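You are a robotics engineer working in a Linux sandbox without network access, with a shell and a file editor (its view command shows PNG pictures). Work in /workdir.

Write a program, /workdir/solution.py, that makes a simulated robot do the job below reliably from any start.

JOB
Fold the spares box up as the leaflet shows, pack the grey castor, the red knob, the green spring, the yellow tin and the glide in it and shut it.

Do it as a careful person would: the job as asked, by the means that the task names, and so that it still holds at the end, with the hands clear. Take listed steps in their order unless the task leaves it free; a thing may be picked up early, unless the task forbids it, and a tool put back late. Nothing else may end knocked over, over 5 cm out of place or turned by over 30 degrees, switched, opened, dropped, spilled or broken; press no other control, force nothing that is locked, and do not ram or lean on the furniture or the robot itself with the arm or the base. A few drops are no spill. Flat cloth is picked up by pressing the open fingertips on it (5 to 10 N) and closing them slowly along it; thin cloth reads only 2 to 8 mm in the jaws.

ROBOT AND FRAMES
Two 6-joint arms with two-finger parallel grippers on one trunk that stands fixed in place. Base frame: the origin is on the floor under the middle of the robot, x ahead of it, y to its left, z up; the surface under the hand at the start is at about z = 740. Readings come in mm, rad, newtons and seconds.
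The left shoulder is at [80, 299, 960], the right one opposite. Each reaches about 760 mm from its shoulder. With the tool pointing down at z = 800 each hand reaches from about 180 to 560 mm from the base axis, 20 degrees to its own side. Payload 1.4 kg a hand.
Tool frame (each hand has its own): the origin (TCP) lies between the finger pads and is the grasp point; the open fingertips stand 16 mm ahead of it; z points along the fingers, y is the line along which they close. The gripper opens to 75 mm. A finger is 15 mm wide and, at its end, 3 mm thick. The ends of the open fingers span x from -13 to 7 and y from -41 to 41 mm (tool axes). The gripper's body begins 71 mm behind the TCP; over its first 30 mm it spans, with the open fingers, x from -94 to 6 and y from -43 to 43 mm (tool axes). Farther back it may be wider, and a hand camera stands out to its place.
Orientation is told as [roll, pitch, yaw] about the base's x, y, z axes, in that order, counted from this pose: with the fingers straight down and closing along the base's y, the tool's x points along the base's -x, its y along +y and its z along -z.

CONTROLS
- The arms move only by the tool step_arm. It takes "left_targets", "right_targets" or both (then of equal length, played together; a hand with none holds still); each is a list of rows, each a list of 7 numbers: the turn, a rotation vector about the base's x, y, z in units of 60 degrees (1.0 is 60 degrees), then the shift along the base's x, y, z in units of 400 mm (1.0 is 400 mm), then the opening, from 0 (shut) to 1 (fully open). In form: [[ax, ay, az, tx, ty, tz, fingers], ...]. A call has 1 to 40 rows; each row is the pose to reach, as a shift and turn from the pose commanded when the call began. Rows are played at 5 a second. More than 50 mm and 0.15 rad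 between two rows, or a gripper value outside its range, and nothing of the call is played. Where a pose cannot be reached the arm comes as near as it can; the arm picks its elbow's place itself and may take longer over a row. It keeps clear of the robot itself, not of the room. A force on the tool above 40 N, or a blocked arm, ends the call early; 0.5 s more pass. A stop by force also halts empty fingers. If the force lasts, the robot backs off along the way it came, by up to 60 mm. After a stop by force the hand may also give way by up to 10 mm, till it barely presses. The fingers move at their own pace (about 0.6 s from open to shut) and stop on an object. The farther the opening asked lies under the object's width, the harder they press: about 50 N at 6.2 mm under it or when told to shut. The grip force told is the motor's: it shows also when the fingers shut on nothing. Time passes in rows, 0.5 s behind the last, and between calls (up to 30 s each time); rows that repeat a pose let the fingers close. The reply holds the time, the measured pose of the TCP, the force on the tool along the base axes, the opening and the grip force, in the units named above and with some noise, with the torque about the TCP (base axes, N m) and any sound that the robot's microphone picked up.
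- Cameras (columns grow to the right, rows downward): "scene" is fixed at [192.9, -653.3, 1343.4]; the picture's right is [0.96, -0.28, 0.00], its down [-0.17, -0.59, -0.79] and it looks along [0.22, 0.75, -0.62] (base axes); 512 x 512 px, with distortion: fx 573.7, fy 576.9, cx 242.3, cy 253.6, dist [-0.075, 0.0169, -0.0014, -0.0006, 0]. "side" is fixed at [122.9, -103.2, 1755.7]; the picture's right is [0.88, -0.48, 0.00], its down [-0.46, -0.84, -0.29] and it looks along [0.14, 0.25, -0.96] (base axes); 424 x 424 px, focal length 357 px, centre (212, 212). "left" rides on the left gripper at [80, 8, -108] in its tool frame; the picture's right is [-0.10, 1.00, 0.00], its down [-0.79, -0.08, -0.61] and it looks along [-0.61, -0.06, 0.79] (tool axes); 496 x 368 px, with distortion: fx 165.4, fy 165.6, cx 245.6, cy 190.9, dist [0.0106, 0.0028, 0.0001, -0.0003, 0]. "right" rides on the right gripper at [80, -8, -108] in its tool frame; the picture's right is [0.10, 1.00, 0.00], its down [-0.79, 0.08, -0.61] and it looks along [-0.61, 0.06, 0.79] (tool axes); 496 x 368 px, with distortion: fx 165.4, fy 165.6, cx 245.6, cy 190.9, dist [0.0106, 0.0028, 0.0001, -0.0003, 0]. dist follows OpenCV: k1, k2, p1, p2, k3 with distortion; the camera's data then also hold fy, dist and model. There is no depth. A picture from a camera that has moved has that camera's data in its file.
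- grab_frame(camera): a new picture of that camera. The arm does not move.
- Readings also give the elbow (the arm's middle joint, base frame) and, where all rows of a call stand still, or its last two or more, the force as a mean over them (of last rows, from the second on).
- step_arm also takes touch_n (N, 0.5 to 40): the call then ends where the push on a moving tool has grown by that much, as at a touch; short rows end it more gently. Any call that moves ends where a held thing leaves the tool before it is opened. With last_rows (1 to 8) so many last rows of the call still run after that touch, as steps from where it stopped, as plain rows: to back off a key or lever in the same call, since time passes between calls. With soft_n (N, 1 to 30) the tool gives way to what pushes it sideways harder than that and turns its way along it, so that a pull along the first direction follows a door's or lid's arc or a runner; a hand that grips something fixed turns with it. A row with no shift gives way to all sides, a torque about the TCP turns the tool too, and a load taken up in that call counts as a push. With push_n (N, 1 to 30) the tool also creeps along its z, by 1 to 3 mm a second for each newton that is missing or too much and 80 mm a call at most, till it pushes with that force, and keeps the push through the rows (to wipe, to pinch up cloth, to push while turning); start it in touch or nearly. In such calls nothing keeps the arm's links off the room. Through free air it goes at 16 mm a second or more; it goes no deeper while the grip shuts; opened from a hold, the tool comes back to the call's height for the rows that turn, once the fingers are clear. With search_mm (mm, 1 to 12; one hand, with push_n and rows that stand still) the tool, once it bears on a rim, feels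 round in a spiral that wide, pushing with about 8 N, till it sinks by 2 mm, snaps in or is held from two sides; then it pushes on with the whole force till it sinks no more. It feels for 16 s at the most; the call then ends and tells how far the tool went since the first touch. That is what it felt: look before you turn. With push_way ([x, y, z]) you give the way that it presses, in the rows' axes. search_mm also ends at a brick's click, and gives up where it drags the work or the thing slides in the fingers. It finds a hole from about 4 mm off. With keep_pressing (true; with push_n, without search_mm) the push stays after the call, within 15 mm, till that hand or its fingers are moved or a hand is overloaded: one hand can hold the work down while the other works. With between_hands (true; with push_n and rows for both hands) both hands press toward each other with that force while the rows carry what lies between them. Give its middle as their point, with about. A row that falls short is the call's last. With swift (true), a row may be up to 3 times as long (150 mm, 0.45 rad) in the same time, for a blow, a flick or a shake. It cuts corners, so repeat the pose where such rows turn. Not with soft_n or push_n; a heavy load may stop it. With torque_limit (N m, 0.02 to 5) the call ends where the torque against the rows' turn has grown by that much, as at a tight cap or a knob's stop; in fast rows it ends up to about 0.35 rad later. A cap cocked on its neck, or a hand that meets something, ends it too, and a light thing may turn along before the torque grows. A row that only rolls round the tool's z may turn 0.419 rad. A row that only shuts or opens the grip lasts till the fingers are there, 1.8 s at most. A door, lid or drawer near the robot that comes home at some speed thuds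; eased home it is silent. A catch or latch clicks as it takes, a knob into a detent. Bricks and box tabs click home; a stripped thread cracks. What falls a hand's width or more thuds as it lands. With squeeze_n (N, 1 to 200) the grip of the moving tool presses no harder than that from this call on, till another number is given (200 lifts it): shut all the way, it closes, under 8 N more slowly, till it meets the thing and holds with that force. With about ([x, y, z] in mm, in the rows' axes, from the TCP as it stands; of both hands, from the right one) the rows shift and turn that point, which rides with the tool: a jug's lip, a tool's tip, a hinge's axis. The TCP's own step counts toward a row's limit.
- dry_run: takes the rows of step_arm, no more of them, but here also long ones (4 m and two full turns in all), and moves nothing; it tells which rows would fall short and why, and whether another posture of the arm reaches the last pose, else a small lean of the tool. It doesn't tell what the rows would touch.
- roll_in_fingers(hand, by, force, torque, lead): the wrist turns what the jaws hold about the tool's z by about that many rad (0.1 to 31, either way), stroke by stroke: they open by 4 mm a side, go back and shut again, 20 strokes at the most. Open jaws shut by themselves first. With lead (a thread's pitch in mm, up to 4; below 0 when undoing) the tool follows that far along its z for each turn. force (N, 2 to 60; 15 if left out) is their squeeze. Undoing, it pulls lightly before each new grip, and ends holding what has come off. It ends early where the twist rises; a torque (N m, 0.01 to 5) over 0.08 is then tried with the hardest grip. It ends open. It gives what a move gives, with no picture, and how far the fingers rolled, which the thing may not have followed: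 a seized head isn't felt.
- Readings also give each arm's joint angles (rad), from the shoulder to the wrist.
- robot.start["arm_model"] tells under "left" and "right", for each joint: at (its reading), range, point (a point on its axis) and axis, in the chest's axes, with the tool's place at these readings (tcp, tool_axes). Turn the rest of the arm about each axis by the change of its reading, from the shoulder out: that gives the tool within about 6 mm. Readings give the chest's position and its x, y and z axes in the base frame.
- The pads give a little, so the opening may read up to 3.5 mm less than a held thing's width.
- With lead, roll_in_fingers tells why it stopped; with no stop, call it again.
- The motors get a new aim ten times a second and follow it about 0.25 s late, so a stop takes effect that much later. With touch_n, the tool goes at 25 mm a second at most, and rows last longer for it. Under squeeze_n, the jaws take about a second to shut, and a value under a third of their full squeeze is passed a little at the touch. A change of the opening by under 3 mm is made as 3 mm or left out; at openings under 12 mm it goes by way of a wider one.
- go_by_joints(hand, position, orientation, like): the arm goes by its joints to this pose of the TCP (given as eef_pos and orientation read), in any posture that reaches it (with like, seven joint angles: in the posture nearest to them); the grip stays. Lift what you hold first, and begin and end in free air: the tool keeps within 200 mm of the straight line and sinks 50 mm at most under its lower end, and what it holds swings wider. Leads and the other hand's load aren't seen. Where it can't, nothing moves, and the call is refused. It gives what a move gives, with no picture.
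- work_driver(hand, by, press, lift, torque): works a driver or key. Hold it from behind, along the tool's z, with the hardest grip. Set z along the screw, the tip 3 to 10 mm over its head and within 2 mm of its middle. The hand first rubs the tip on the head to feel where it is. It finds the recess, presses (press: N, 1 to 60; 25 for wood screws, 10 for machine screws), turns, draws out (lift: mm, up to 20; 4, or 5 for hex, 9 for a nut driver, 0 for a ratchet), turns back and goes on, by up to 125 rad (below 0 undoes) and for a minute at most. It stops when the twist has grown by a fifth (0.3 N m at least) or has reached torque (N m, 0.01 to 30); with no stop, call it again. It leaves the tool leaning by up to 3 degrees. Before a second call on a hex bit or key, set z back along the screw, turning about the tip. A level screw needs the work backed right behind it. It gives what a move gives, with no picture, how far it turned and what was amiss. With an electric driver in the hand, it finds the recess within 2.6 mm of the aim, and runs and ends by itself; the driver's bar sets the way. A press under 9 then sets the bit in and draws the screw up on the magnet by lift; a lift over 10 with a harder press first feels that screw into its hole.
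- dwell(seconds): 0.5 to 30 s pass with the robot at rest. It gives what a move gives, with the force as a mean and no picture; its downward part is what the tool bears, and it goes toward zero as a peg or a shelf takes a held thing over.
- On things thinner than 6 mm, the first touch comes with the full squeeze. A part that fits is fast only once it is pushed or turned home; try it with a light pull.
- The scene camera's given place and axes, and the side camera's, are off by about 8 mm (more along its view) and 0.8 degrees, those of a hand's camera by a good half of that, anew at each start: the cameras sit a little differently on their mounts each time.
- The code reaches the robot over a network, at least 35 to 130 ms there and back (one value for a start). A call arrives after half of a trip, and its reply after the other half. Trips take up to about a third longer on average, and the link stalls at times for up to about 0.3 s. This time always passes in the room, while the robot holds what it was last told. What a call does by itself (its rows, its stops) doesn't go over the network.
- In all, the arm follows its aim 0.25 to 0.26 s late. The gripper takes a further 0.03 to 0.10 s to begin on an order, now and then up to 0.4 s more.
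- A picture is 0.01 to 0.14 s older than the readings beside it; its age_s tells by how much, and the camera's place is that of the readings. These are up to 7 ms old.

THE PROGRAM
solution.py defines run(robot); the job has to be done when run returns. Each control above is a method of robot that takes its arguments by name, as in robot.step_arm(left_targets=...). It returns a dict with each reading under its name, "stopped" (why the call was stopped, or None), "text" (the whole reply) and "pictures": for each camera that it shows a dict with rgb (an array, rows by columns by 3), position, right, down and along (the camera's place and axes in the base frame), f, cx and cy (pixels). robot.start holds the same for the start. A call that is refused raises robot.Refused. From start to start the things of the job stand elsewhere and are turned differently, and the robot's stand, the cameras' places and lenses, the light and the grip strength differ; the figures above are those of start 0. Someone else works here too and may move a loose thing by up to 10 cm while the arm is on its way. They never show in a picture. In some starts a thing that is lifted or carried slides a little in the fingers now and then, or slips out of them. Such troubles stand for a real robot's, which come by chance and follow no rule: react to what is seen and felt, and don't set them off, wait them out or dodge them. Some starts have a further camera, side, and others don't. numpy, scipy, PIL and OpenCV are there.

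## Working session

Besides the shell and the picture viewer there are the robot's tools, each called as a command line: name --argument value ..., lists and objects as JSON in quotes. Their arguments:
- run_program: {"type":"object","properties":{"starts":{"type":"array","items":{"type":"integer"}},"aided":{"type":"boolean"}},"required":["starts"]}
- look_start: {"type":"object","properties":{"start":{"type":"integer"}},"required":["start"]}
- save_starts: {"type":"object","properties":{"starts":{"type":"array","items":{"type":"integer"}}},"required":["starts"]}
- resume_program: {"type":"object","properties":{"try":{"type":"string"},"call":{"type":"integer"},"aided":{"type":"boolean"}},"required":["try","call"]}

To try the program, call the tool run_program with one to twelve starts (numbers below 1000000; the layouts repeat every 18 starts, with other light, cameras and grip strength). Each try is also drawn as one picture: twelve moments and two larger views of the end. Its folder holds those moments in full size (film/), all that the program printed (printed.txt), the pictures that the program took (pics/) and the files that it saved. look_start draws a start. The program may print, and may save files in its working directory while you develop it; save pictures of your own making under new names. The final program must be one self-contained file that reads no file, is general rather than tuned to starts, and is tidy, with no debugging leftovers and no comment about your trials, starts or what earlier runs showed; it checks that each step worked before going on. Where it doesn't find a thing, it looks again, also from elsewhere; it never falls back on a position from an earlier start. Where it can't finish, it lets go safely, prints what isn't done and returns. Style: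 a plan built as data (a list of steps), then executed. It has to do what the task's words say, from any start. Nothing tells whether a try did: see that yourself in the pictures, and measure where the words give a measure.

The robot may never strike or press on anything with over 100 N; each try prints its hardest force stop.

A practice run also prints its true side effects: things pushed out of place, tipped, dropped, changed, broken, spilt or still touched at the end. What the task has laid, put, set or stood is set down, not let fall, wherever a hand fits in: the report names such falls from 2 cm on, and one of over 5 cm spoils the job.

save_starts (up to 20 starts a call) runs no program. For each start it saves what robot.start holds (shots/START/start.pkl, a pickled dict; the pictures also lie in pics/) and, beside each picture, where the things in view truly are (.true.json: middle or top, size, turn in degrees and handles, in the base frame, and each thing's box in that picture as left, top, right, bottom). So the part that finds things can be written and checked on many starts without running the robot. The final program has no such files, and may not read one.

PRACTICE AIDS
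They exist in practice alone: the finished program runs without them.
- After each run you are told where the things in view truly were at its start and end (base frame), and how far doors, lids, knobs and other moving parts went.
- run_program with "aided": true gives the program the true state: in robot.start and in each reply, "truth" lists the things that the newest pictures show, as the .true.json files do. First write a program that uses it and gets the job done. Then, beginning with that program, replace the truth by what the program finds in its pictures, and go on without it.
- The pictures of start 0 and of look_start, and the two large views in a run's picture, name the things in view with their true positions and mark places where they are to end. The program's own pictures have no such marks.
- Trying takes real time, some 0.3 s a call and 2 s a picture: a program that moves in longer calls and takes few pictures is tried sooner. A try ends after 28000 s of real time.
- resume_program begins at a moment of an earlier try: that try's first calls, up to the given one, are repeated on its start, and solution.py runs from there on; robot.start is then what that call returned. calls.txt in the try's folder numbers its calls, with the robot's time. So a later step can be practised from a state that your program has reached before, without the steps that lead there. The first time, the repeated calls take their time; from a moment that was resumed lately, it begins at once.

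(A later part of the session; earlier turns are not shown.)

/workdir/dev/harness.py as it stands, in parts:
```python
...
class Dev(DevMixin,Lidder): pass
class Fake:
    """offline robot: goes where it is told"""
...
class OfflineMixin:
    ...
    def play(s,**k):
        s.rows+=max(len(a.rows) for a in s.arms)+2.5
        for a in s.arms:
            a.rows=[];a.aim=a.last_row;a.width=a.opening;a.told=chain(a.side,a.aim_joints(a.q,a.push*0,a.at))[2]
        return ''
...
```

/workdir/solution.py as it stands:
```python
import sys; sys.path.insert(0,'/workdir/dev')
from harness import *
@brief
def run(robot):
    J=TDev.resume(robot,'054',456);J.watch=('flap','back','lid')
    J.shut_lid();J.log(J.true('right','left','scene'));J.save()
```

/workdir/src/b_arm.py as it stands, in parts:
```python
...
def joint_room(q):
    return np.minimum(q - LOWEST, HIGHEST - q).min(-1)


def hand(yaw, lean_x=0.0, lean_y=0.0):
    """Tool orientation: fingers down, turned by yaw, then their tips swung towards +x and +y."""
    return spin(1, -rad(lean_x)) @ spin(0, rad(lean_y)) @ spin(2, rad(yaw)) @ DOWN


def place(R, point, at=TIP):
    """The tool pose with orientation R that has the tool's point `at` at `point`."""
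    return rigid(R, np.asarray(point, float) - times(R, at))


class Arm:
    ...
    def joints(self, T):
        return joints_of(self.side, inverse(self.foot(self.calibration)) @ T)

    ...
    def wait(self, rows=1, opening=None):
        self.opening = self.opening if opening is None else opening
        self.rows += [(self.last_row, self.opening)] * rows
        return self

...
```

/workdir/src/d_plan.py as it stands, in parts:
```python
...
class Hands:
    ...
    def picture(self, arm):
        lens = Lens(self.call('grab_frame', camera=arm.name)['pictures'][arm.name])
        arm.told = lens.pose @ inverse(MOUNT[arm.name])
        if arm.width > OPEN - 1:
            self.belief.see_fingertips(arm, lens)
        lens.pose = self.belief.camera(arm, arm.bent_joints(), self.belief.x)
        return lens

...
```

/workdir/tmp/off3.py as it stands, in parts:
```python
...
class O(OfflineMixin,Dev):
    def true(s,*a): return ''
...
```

View /workdir/start0/pics/000_scene.png

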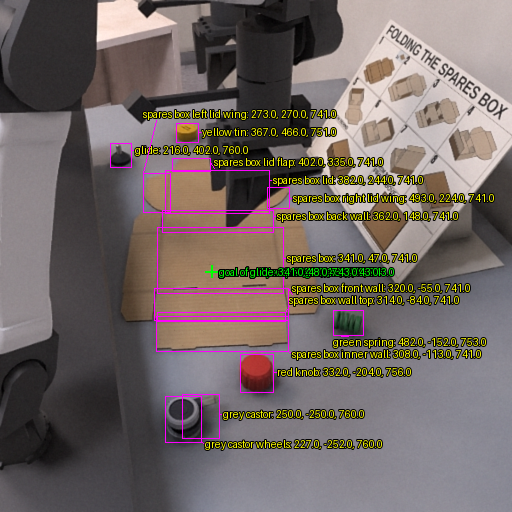

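```bash
cd /workdir; cat tmp/top2.py; cat tmp/mont.py; cat tmp/off3.py; cat tmp/map.py; python3 -c "
import json
for t in json.load(open('shots/4/pics/000_scene.true.json'))['things']: print({k:v for k,v in t.items() if k not in ('box',)})
" | cut -c1-330; ls shots/4/pics; ls runs | tail -5
```

```text
import sys; sys.path.insert(0,'/workdir/dev')
from harness import *
import json
S=0.33
X,Y=np.meshgrid(950-np.arange(0,900*S)/S,650-np.arange(0,1200*S)/S,indexing='ij')
ims=[]
def truth(i):
    T={}
    for f in glob.glob(f'/workdir/shots/{i}/pics/*.true.json'):
        for t in json.load(open(f))['things']: T[t['name']]=t
    return T
if __name__=='__main__':
  for i in range(18):
    s=pickle.load(open(f'shots/{i}/start.pkl','rb'))
    best=None
    for n in ('scene','side'):
        L=Lens(s['pictures'][n]);P=apply(inverse(L.pose),np.stack([X,Y,X*0+741],-1));c=L.shows(P,0).mean()*L.focal[0]/np.linalg.norm(L.pose[:3,3]-[400,0,740])*(1 if L.pose[0,3]<560 else .3)
        if best is None or c>best[0]: best=c,sample(L.image,L.pixels(P))*L.shows(P,0)[...,None]
    im=np.ascontiguousarray(((best[1][...,::-1]/255)**.8*255).astype('u1'))
    px=lambda x,y:(int((650-y)*S),int((950-x)*S))
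    for x in (100,300,500,700): cv2.line(im,px(x,650),px(x,-650),(0,255,255),1)
    for y in (-300,0,300): cv2.line(im,px(0,y),px(950,y),(0,255,255),1)
    for n,t in truth(i).items():
        if not n.startswith('spares') and 'wheels' not in n: cv2.circle(im,px(*t['centre'][:2]),9,(255,0,255),1)
    cv2.putText(im,str(i),(10,30),0,1,(0,255,0),2);ims.append(im)
  ims+=[ims[0]*0]*2
  cv2.imwrite('tmp/a.png',np.vstack([np.hstack(ims[k:k+4]) for k in range(0,20,4)]))
import sys,cv2,glob,numpy as np
# mont.py run cam idx,idx.. [x0,y0,x1,y1] [scale] [cols]
run=sorted(glob.glob(f'/workdir/runs/{sys.argv[1]}*'))[-1];fs=sorted(glob.glob(f'{run}/pics/*_{sys.argv[2]}.png'),key=lambda f:int(f.split('/')[-1].split('_')[0]))
print(len(fs))
idx=[int(i) for i in sys.argv[3].split(',')] if sys.argv[3]!='all' else range(len(fs))
c=[int(i) for i in sys.argv[4].split(',')] if len(sys.argv)>4 and sys.argv[4]!='-' else [0,0,999,999]
s=float(sys.argv[5]) if len(sys.argv)>5 else 1;n=int(sys.argv[6]) if len(sys.argv)>6 else 3
ims=[]
for i in idx:
    im=cv2.resize(cv2.imread(fs[i])[c[1]:c[3],c[0]:c[2]],None,fx=s,fy=s,interpolation=cv2.INTER_CUBIC if s>1 else cv2.INTER_AREA)
    im=((im/255.)**.8*255).astype('u1')
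    cv2.putText(im,f"{i}:"+fs[i].split('/')[-1][:-4],(5,15),0,.5,(0,255,0),1);ims.append(im)
while len(ims)%n: ims.append(ims[0]*0)
cv2.imwrite('/workdir/tmp/a.png',np.vstack([np.hstack(ims[k:k+n]) for k in range(0,len(ims),n)]))
import sys; sys.path.insert(0,'/workdir/dev');sys.path.insert(0,'/workdir')
from harness import *
from solution import job
class O(OfflineMixin,Dev):
    def true(s,*a): return ''
    def save(s): pass
J=O.resume(Fake(),'043',392);J.log(J.believed())
job(J)
import sys; sys.path.insert(0,'/workdir/dev')
from harness import *
class O(OfflineMixin,Dev): verbose=False
J=O(Fake());R={}
ears={n:86 for n in CREASES if 'ear' in n}
def S(**k): J.belief.expect_folds({n:0 for n in CREASES}|{a.replace('_',' '):b for a,b in k.items()},1)
def earhold(): return J.holding((-50, 0, 50), (-165, -105, -40, 0, 40, 105, 165), lambda work: (0, 0))
for yaw in (0,-15,15):
 for x in range(340,481,20):
  for y in (-170,-120,-70,-20,30):
    J.belief.x[:3]=[x,y,rad(yaw)];c={}
    for n,o in (('left side','right side'),('right side','left side')):
        J.belief.expect_folds({k:0 for k in CREASES}|{o:90,o[:-4]+'front ear':-22,o[:-4]+'back ear':-22},1)
        c['c '+n]=J.choose(J.cracking(n))[0];J.belief.expect_folds({n:14},1);c['f '+n]=J.choose(J.folding_over(n,152),J.holding_for(n))[0]
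    J.belief.expect_folds({'left side':90,'right side':90}|{k:-22 for k in ears},1)
    c['c inner']=J.choose(J.cracking('inner'))[0]
    for n in ears: c[n]=J.choose(J.turning_ear(n,162),earhold())[0]
    J.belief.expect_folds(ears|{'top':8},1)
    c['roll']=J.choose(J.rolling_front(),J.holding((-50, -25, 0, 25, 50), (15, 35, 55), lambda work: (0, 0)))[0]
    J.belief.expect_folds({'front':90,'top':82,'inner':98},1)
    for n in ('left wing','right wing','flap'):
        c['c '+n]=J.choose(J.cracking(n))[0];J.belief.expect_folds({n:14},1);c['f '+n]=J.choose(J.folding_over(n,168),J.holding_for(n))[0];J.belief.expect_folds({n:95},1)
    R[x,y,yaw]=c;pickle.dump(R,open('/workdir/tmp/map.pkl','wb'))
{'name': 'spares box', 'centre': [380.0, -38.0, 741.0], 'size': [193.0, 153.0, 3.0], 'yaw': 2.0, 'tilt': 0, 'foot_top_z': [740.0, 743.0]}
{'name': 'grey castor', 'centre': [300.0, -300.0, 760.0], 'size': [46.0, 16.0, 53.0], 'yaw': -85.0, 'tilt': 90, 'foot_top_z': [752.0, 768.0]}
{'name': 'spares box inside', 'top': [380.0, -37.0, 743.0], 'size': [166.0, 116.0], 'yaw': 2.0}
{'name': 'red knob', 'centre': [263.0, -222.0, 756.0], 'size': [43.0, 43.0, 32.0], 'yaw': -17.0, 'tilt': 0, 'foot_top_z': [740.0, 772.0]}
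{'name': 'green spring', 'centre': [606.0, -134.0, 753.0], 'size': [28.0, 27.0, 36.0], 'yaw': 162.0, 'tilt': 90, 'foot_top_z': [740.0, 767.0]}
{'name': 'yellow tin', 'centre': [490.0, 369.0, 751.0], 'size': [47.0, 47.0, 22.0], 'yaw': 37.0, 'tilt': 0, 'foot_top_z': [740.0, 762.0]}
{'name': 'glide', 'centre': [667.0, 225.0, 760.0], 'size': [42.0, 42.0, 40.0], 'yaw': 63.0, 'tilt': 0, 'foot_top_z': [740.0, 780.0]}
{'name': 'spares box wall top', 'centre': [386.0, -171.0, 741.0], 'moves': 'turns', 'axis': [-1.0, -0.04, 0.0], 'pivot': [385.0, -168.0, 741.0], 'now': -0.0, 'shut_open': [90.0, 0.0]}
{'name': 'spares box front wall', 'centre': [384.0, -142.0, 741.0], 'moves': 'turns', 'axis': [-1.0, -0.04, 0.0], 'pivot': [383.0, -115.0, 741.0], 'now': -0.0, 'shut_open': [90.0, 0.0]}
{'name': 'spares box inner wall', 'centre': [387.0, -201.0, 741.0], 'handles': [[387.0, -219.0, 741.0]], 'moves': 'turns', 'axis': [-1.0, -0.04, 0.0], 'pivot': [386.0, -175.0, 741.0], 'now': -0.0, 'shut_open': [90.0, 0.0]}
{'name': 'spares box left front ear', 'centre': [262.0, -146.0, 741.0], 'handles': [[273.0, -168.0, 741.0]], 'moves': 'turns', 'axis': [-1.0, -0.04, 0.0], 'pivot': [260.0, -116.0, 741.0], 'now': -0.0, 'shut_open': [90.0, 0.0]}
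{'name': 'grey castor wheels', 'centre': [277.0, -302.0, 760.0], 'moves': 'turns', 'axis': [0.0, 0.0, 1.0], 'pivot': [277.0, -302.0, 760.0], 'now': -0.0, 'shut_open': [0.0, 360.0]}
{'name': 'spares box right front ear', 'centre': [507.0, -136.0, 741.0], 'handles': [[504.0, -159.0, 741.0]], 'moves': 'turns', 'axis': [-1.0, -0.04, 0.0], 'pivot': [507.0, -107.0, 741.0], 'now': -0.0, 'shut_open': [90.0, 0.0]}
{'name': 'spares box left side', 'centre': [257.0, -43.0, 741.0], 'moves': 'turns', 'axis': [-0.04, 1.0, 0.0], 'pivot': [284.0, -42.0, 741.0], 'now': 0.0, 'shut_open': [90.0, 0.0]}
{'name': 'spares box left lid wing', 'centre': [260.0, 162.0, 741.0], 'handles': [[243.0, 173.0, 741.0]], 'moves': 'turns', 'axis': [-0.04, 1.0, 0.0], 'pivot': [281.0, 159.0, 741.0], 'now': 0.0, 'shut_open': [90.0, 0.0]}
{'name': 'spares box lid', 'centre': [373.0, 163.0, 741.0], 'moves': 'turns', 'axis': [1.0, 0.04, 0.0], 'pivot': [375.0, 91.0, 741.0], 'now': 0.0, 'shut_open': [90.0, 0.0]}
000_left.json
000_left.png
000_left.true.json
000_right.json
000_right.png
000_right.true.json
000_scene.json
000_scene.png
000_scene.true.json
000_side.json
000_side.png
000_side.true.json
052_start4
053_start4
054_start4
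055_start4
056_start4
```

```bash
cd /workdir; python3 - <<'E'
import cv2,numpy as np
rows=[]
for i in (0,6,14):
    rows.append(np.hstack([cv2.imread(f'shots/{i}/pics/000_{c}.png') for c in ('left','right')]))
cv2.imwrite('tmp/a.png',np.vstack(rows))
E
ls runs/020*/pics runs/020*; nproc
```

```text
runs/020_start4:
calls.txt
film
film.png
pics
printed.txt
solution.py
state11.pkl
v002.jpg
v003.jpg
v005.jpg
v006.jpg
v008.jpg
v009.jpg
v013.jpg

runs/020_start4/pics:
000_left.json
000_left.png
000_right.json
000_right.png
000_scene.json
000_scene.png
000_side.json
000_side.png
002_left.json
002_left.png
003_right.json
003_right.png
006_left.json
006_left.png
007_right.json
007_right.png
009_left.json
009_left.png
010_right.json
010_right.png
013_scene.json
013_scene.png
015_right.json
015_right.png
2
```

View /workdir/tmp/a.png

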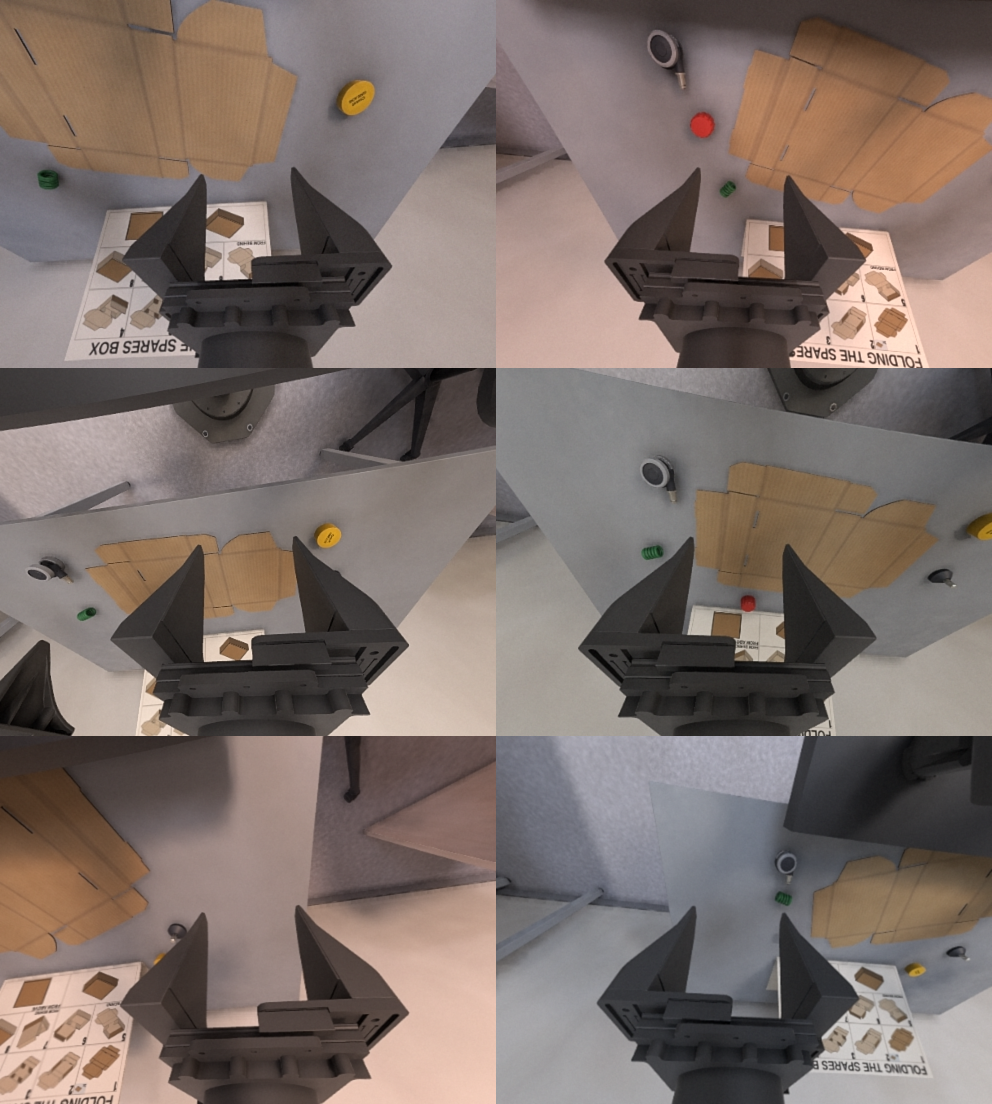

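```bash
cd /workdir; cat > solution.py <<'E'
import sys; sys.path.insert(0,'/workdir/dev')
from harness import *
POSES=[((330,300,1030),0,0,0),((420,190,1020),-15,25,0),((380,170,960),-65,0,-5),((430,370,990),0,20,0)]
class Rec(Dev):
    def call(s,control,**kw):
        r=super().call(control,**kw);s.tape.append(r);return r
@brief
def run(robot):
    J=Rec(robot);J.tape=[]
    for p,yaw,lx,ly in POSES:
        for a in J.arms: a.go(place(hand(yaw*a.side,lx,ly*a.side),np.array(p)*[1,a.side,1]),step=45).wait(2)
        J.play()
        for a in J.arms: J.picture(a)
    pickle.dump((robot.start,J.tape),open('tape.pkl','wb'))
E
python3 - <<'E'
import sys; sys.path.insert(0,'/workdir')
from solution import *
J=Dev(Fake())
for p,yaw,lx,ly in POSES:
    a=J.arms[0];q=a.joints(place(hand(yaw,lx,ly),p));print(np.round(q,2).tolist(),joint_room(q))
import pickle
for i in range(18):
    s=pickle.load(open(f'shots/{i}/start.pkl','rb'));print(i,s['left_eef_pos'],s['right_eef_pos'],s['left_orientation'],s['right_orientation'],s['left_width'])
E
```

```text
[0.0, 0.21, 1.34, 1.61, 1.57, -0.0] -0.07200619115632811
[0.36, 0.19, 1.42, 1.13, 1.71, 0.07] 0.4050728336117162
[0.42, 0.39, 1.37, 1.36, 1.49, -0.71] 0.18009907862331165
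[-0.2, 0.25, 1.46, 1.11, 1.51, -0.19] 0.425566441896958
0 [381.0, 287.5, 952.1] [314.5, -114.8, 976.4] [0.007, -0.002, 0.0] [-0.002, -0.01, 0.002] 75.0
1 [317.0, 109.3, 952.5] [328.7, -216.4, 951.9] [0.003, -0.009, -0.002] [0.007, 0.002, 0.002] 75.0
2 [277.9, 440.7, 980.8] [303.8, -552.1, 953.7] [0.011, 0.0, 0.004] [-0.012, -0.002, -0.002] 75.0
3 [267.8, 48.2, 952.6] [316.8, -233.0, 951.8] [-0.012, 0.001, -0.005] [0.009, 0.003, 0.0] 74.9
4 [300.0, 149.5, 1007.1] [356.3, -167.1, 952.1] [0.005, -0.005, -0.002] [0.005, 0.005, 0.0] 75.0
5 [305.6, 127.9, 951.9] [295.4, -155.6, 995.5] [0.002, 0.012, -0.005] [0.007, -0.002, -0.002] 74.9
6 [269.0, 42.8, 953.2] [380.2, -265.8, 951.8] [-0.013, 0.0, -0.002] [0.007, -0.002, 0.0] 75.1
7 [271.9, 33.9, 952.4] [266.3, -290.5, 1003.3] [0.0, -0.009, -0.004] [0.003, 0.0, -0.002] 75.0
8 [315.9, 112.9, 972.3] [309.4, -122.6, 984.4] [-0.004, -0.012, -0.002] [0.007, 0.002, 0.003] 74.9
9 [272.1, 26.2, 952.9] [291.8, -346.1, 951.3] [-0.004, -0.009, -0.004] [0.004, -0.004, 0.009] 74.9
10 [271.7, 34.9, 952.7] [290.8, -314.1, 978.9] [0.0, -0.009, -0.004] [0.003, -0.003, 0.007] 75.1
11 [345.8, 189.0, 972.7] [263.2, -68.4, 976.5] [-0.005, 0.002, 0.0] [0.012, 0.0, 0.002] 75.0
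12 [270.5, 43.9, 952.5] [326.0, -221.7, 952.1] [-0.002, -0.009, -0.002] [0.009, -0.002, 0.0] 75.0
13 [315.9, 106.3, 952.6] [356.9, -166.6, 952.1] [-0.007, -0.003, -0.004] [0.007, 0.002, 0.004] 75.0
14 [294.1, 410.5, 950.4] [218.1, -505.1, 1022.8] [0.009, 0.005, 0.002] [-0.009, 0.003, -0.003] 75.0
15 [258.5, 464.1, 993.6] [265.1, -462.1, 987.8] [0.003, 0.012, -0.002] [-0.012, 0.005, -0.001] 75.0
16 [307.3, 127.9, 952.3] [311.5, -543.0, 952.3] [-0.009, 0.0, -0.004] [-0.012, 0.0, -0.002] 75.0
17 [271.8, 35.5, 952.5] [363.8, -264.5, 951.9] [-0.002, -0.009, -0.004] [0.007, 0.0, 0.0] 75.1
```

```bash
cd /workdir; sed -i 's/((330,300,1030),0,0,0)/((340,300,1010),0,5,0)/' solution.py; python3 - <<'E'
import sys; sys.path.insert(0,'/workdir')
from solution import *
J=Dev(Fake())
for p,yaw,lx,ly in POSES:
    a=J.arms[0];q=a.joints(place(hand(yaw,lx,ly),p));print(joint_room(q))
E
```

```text
0.09678135586609526
0.4050728336117162
0.18009907862331165
0.425566441896958
```

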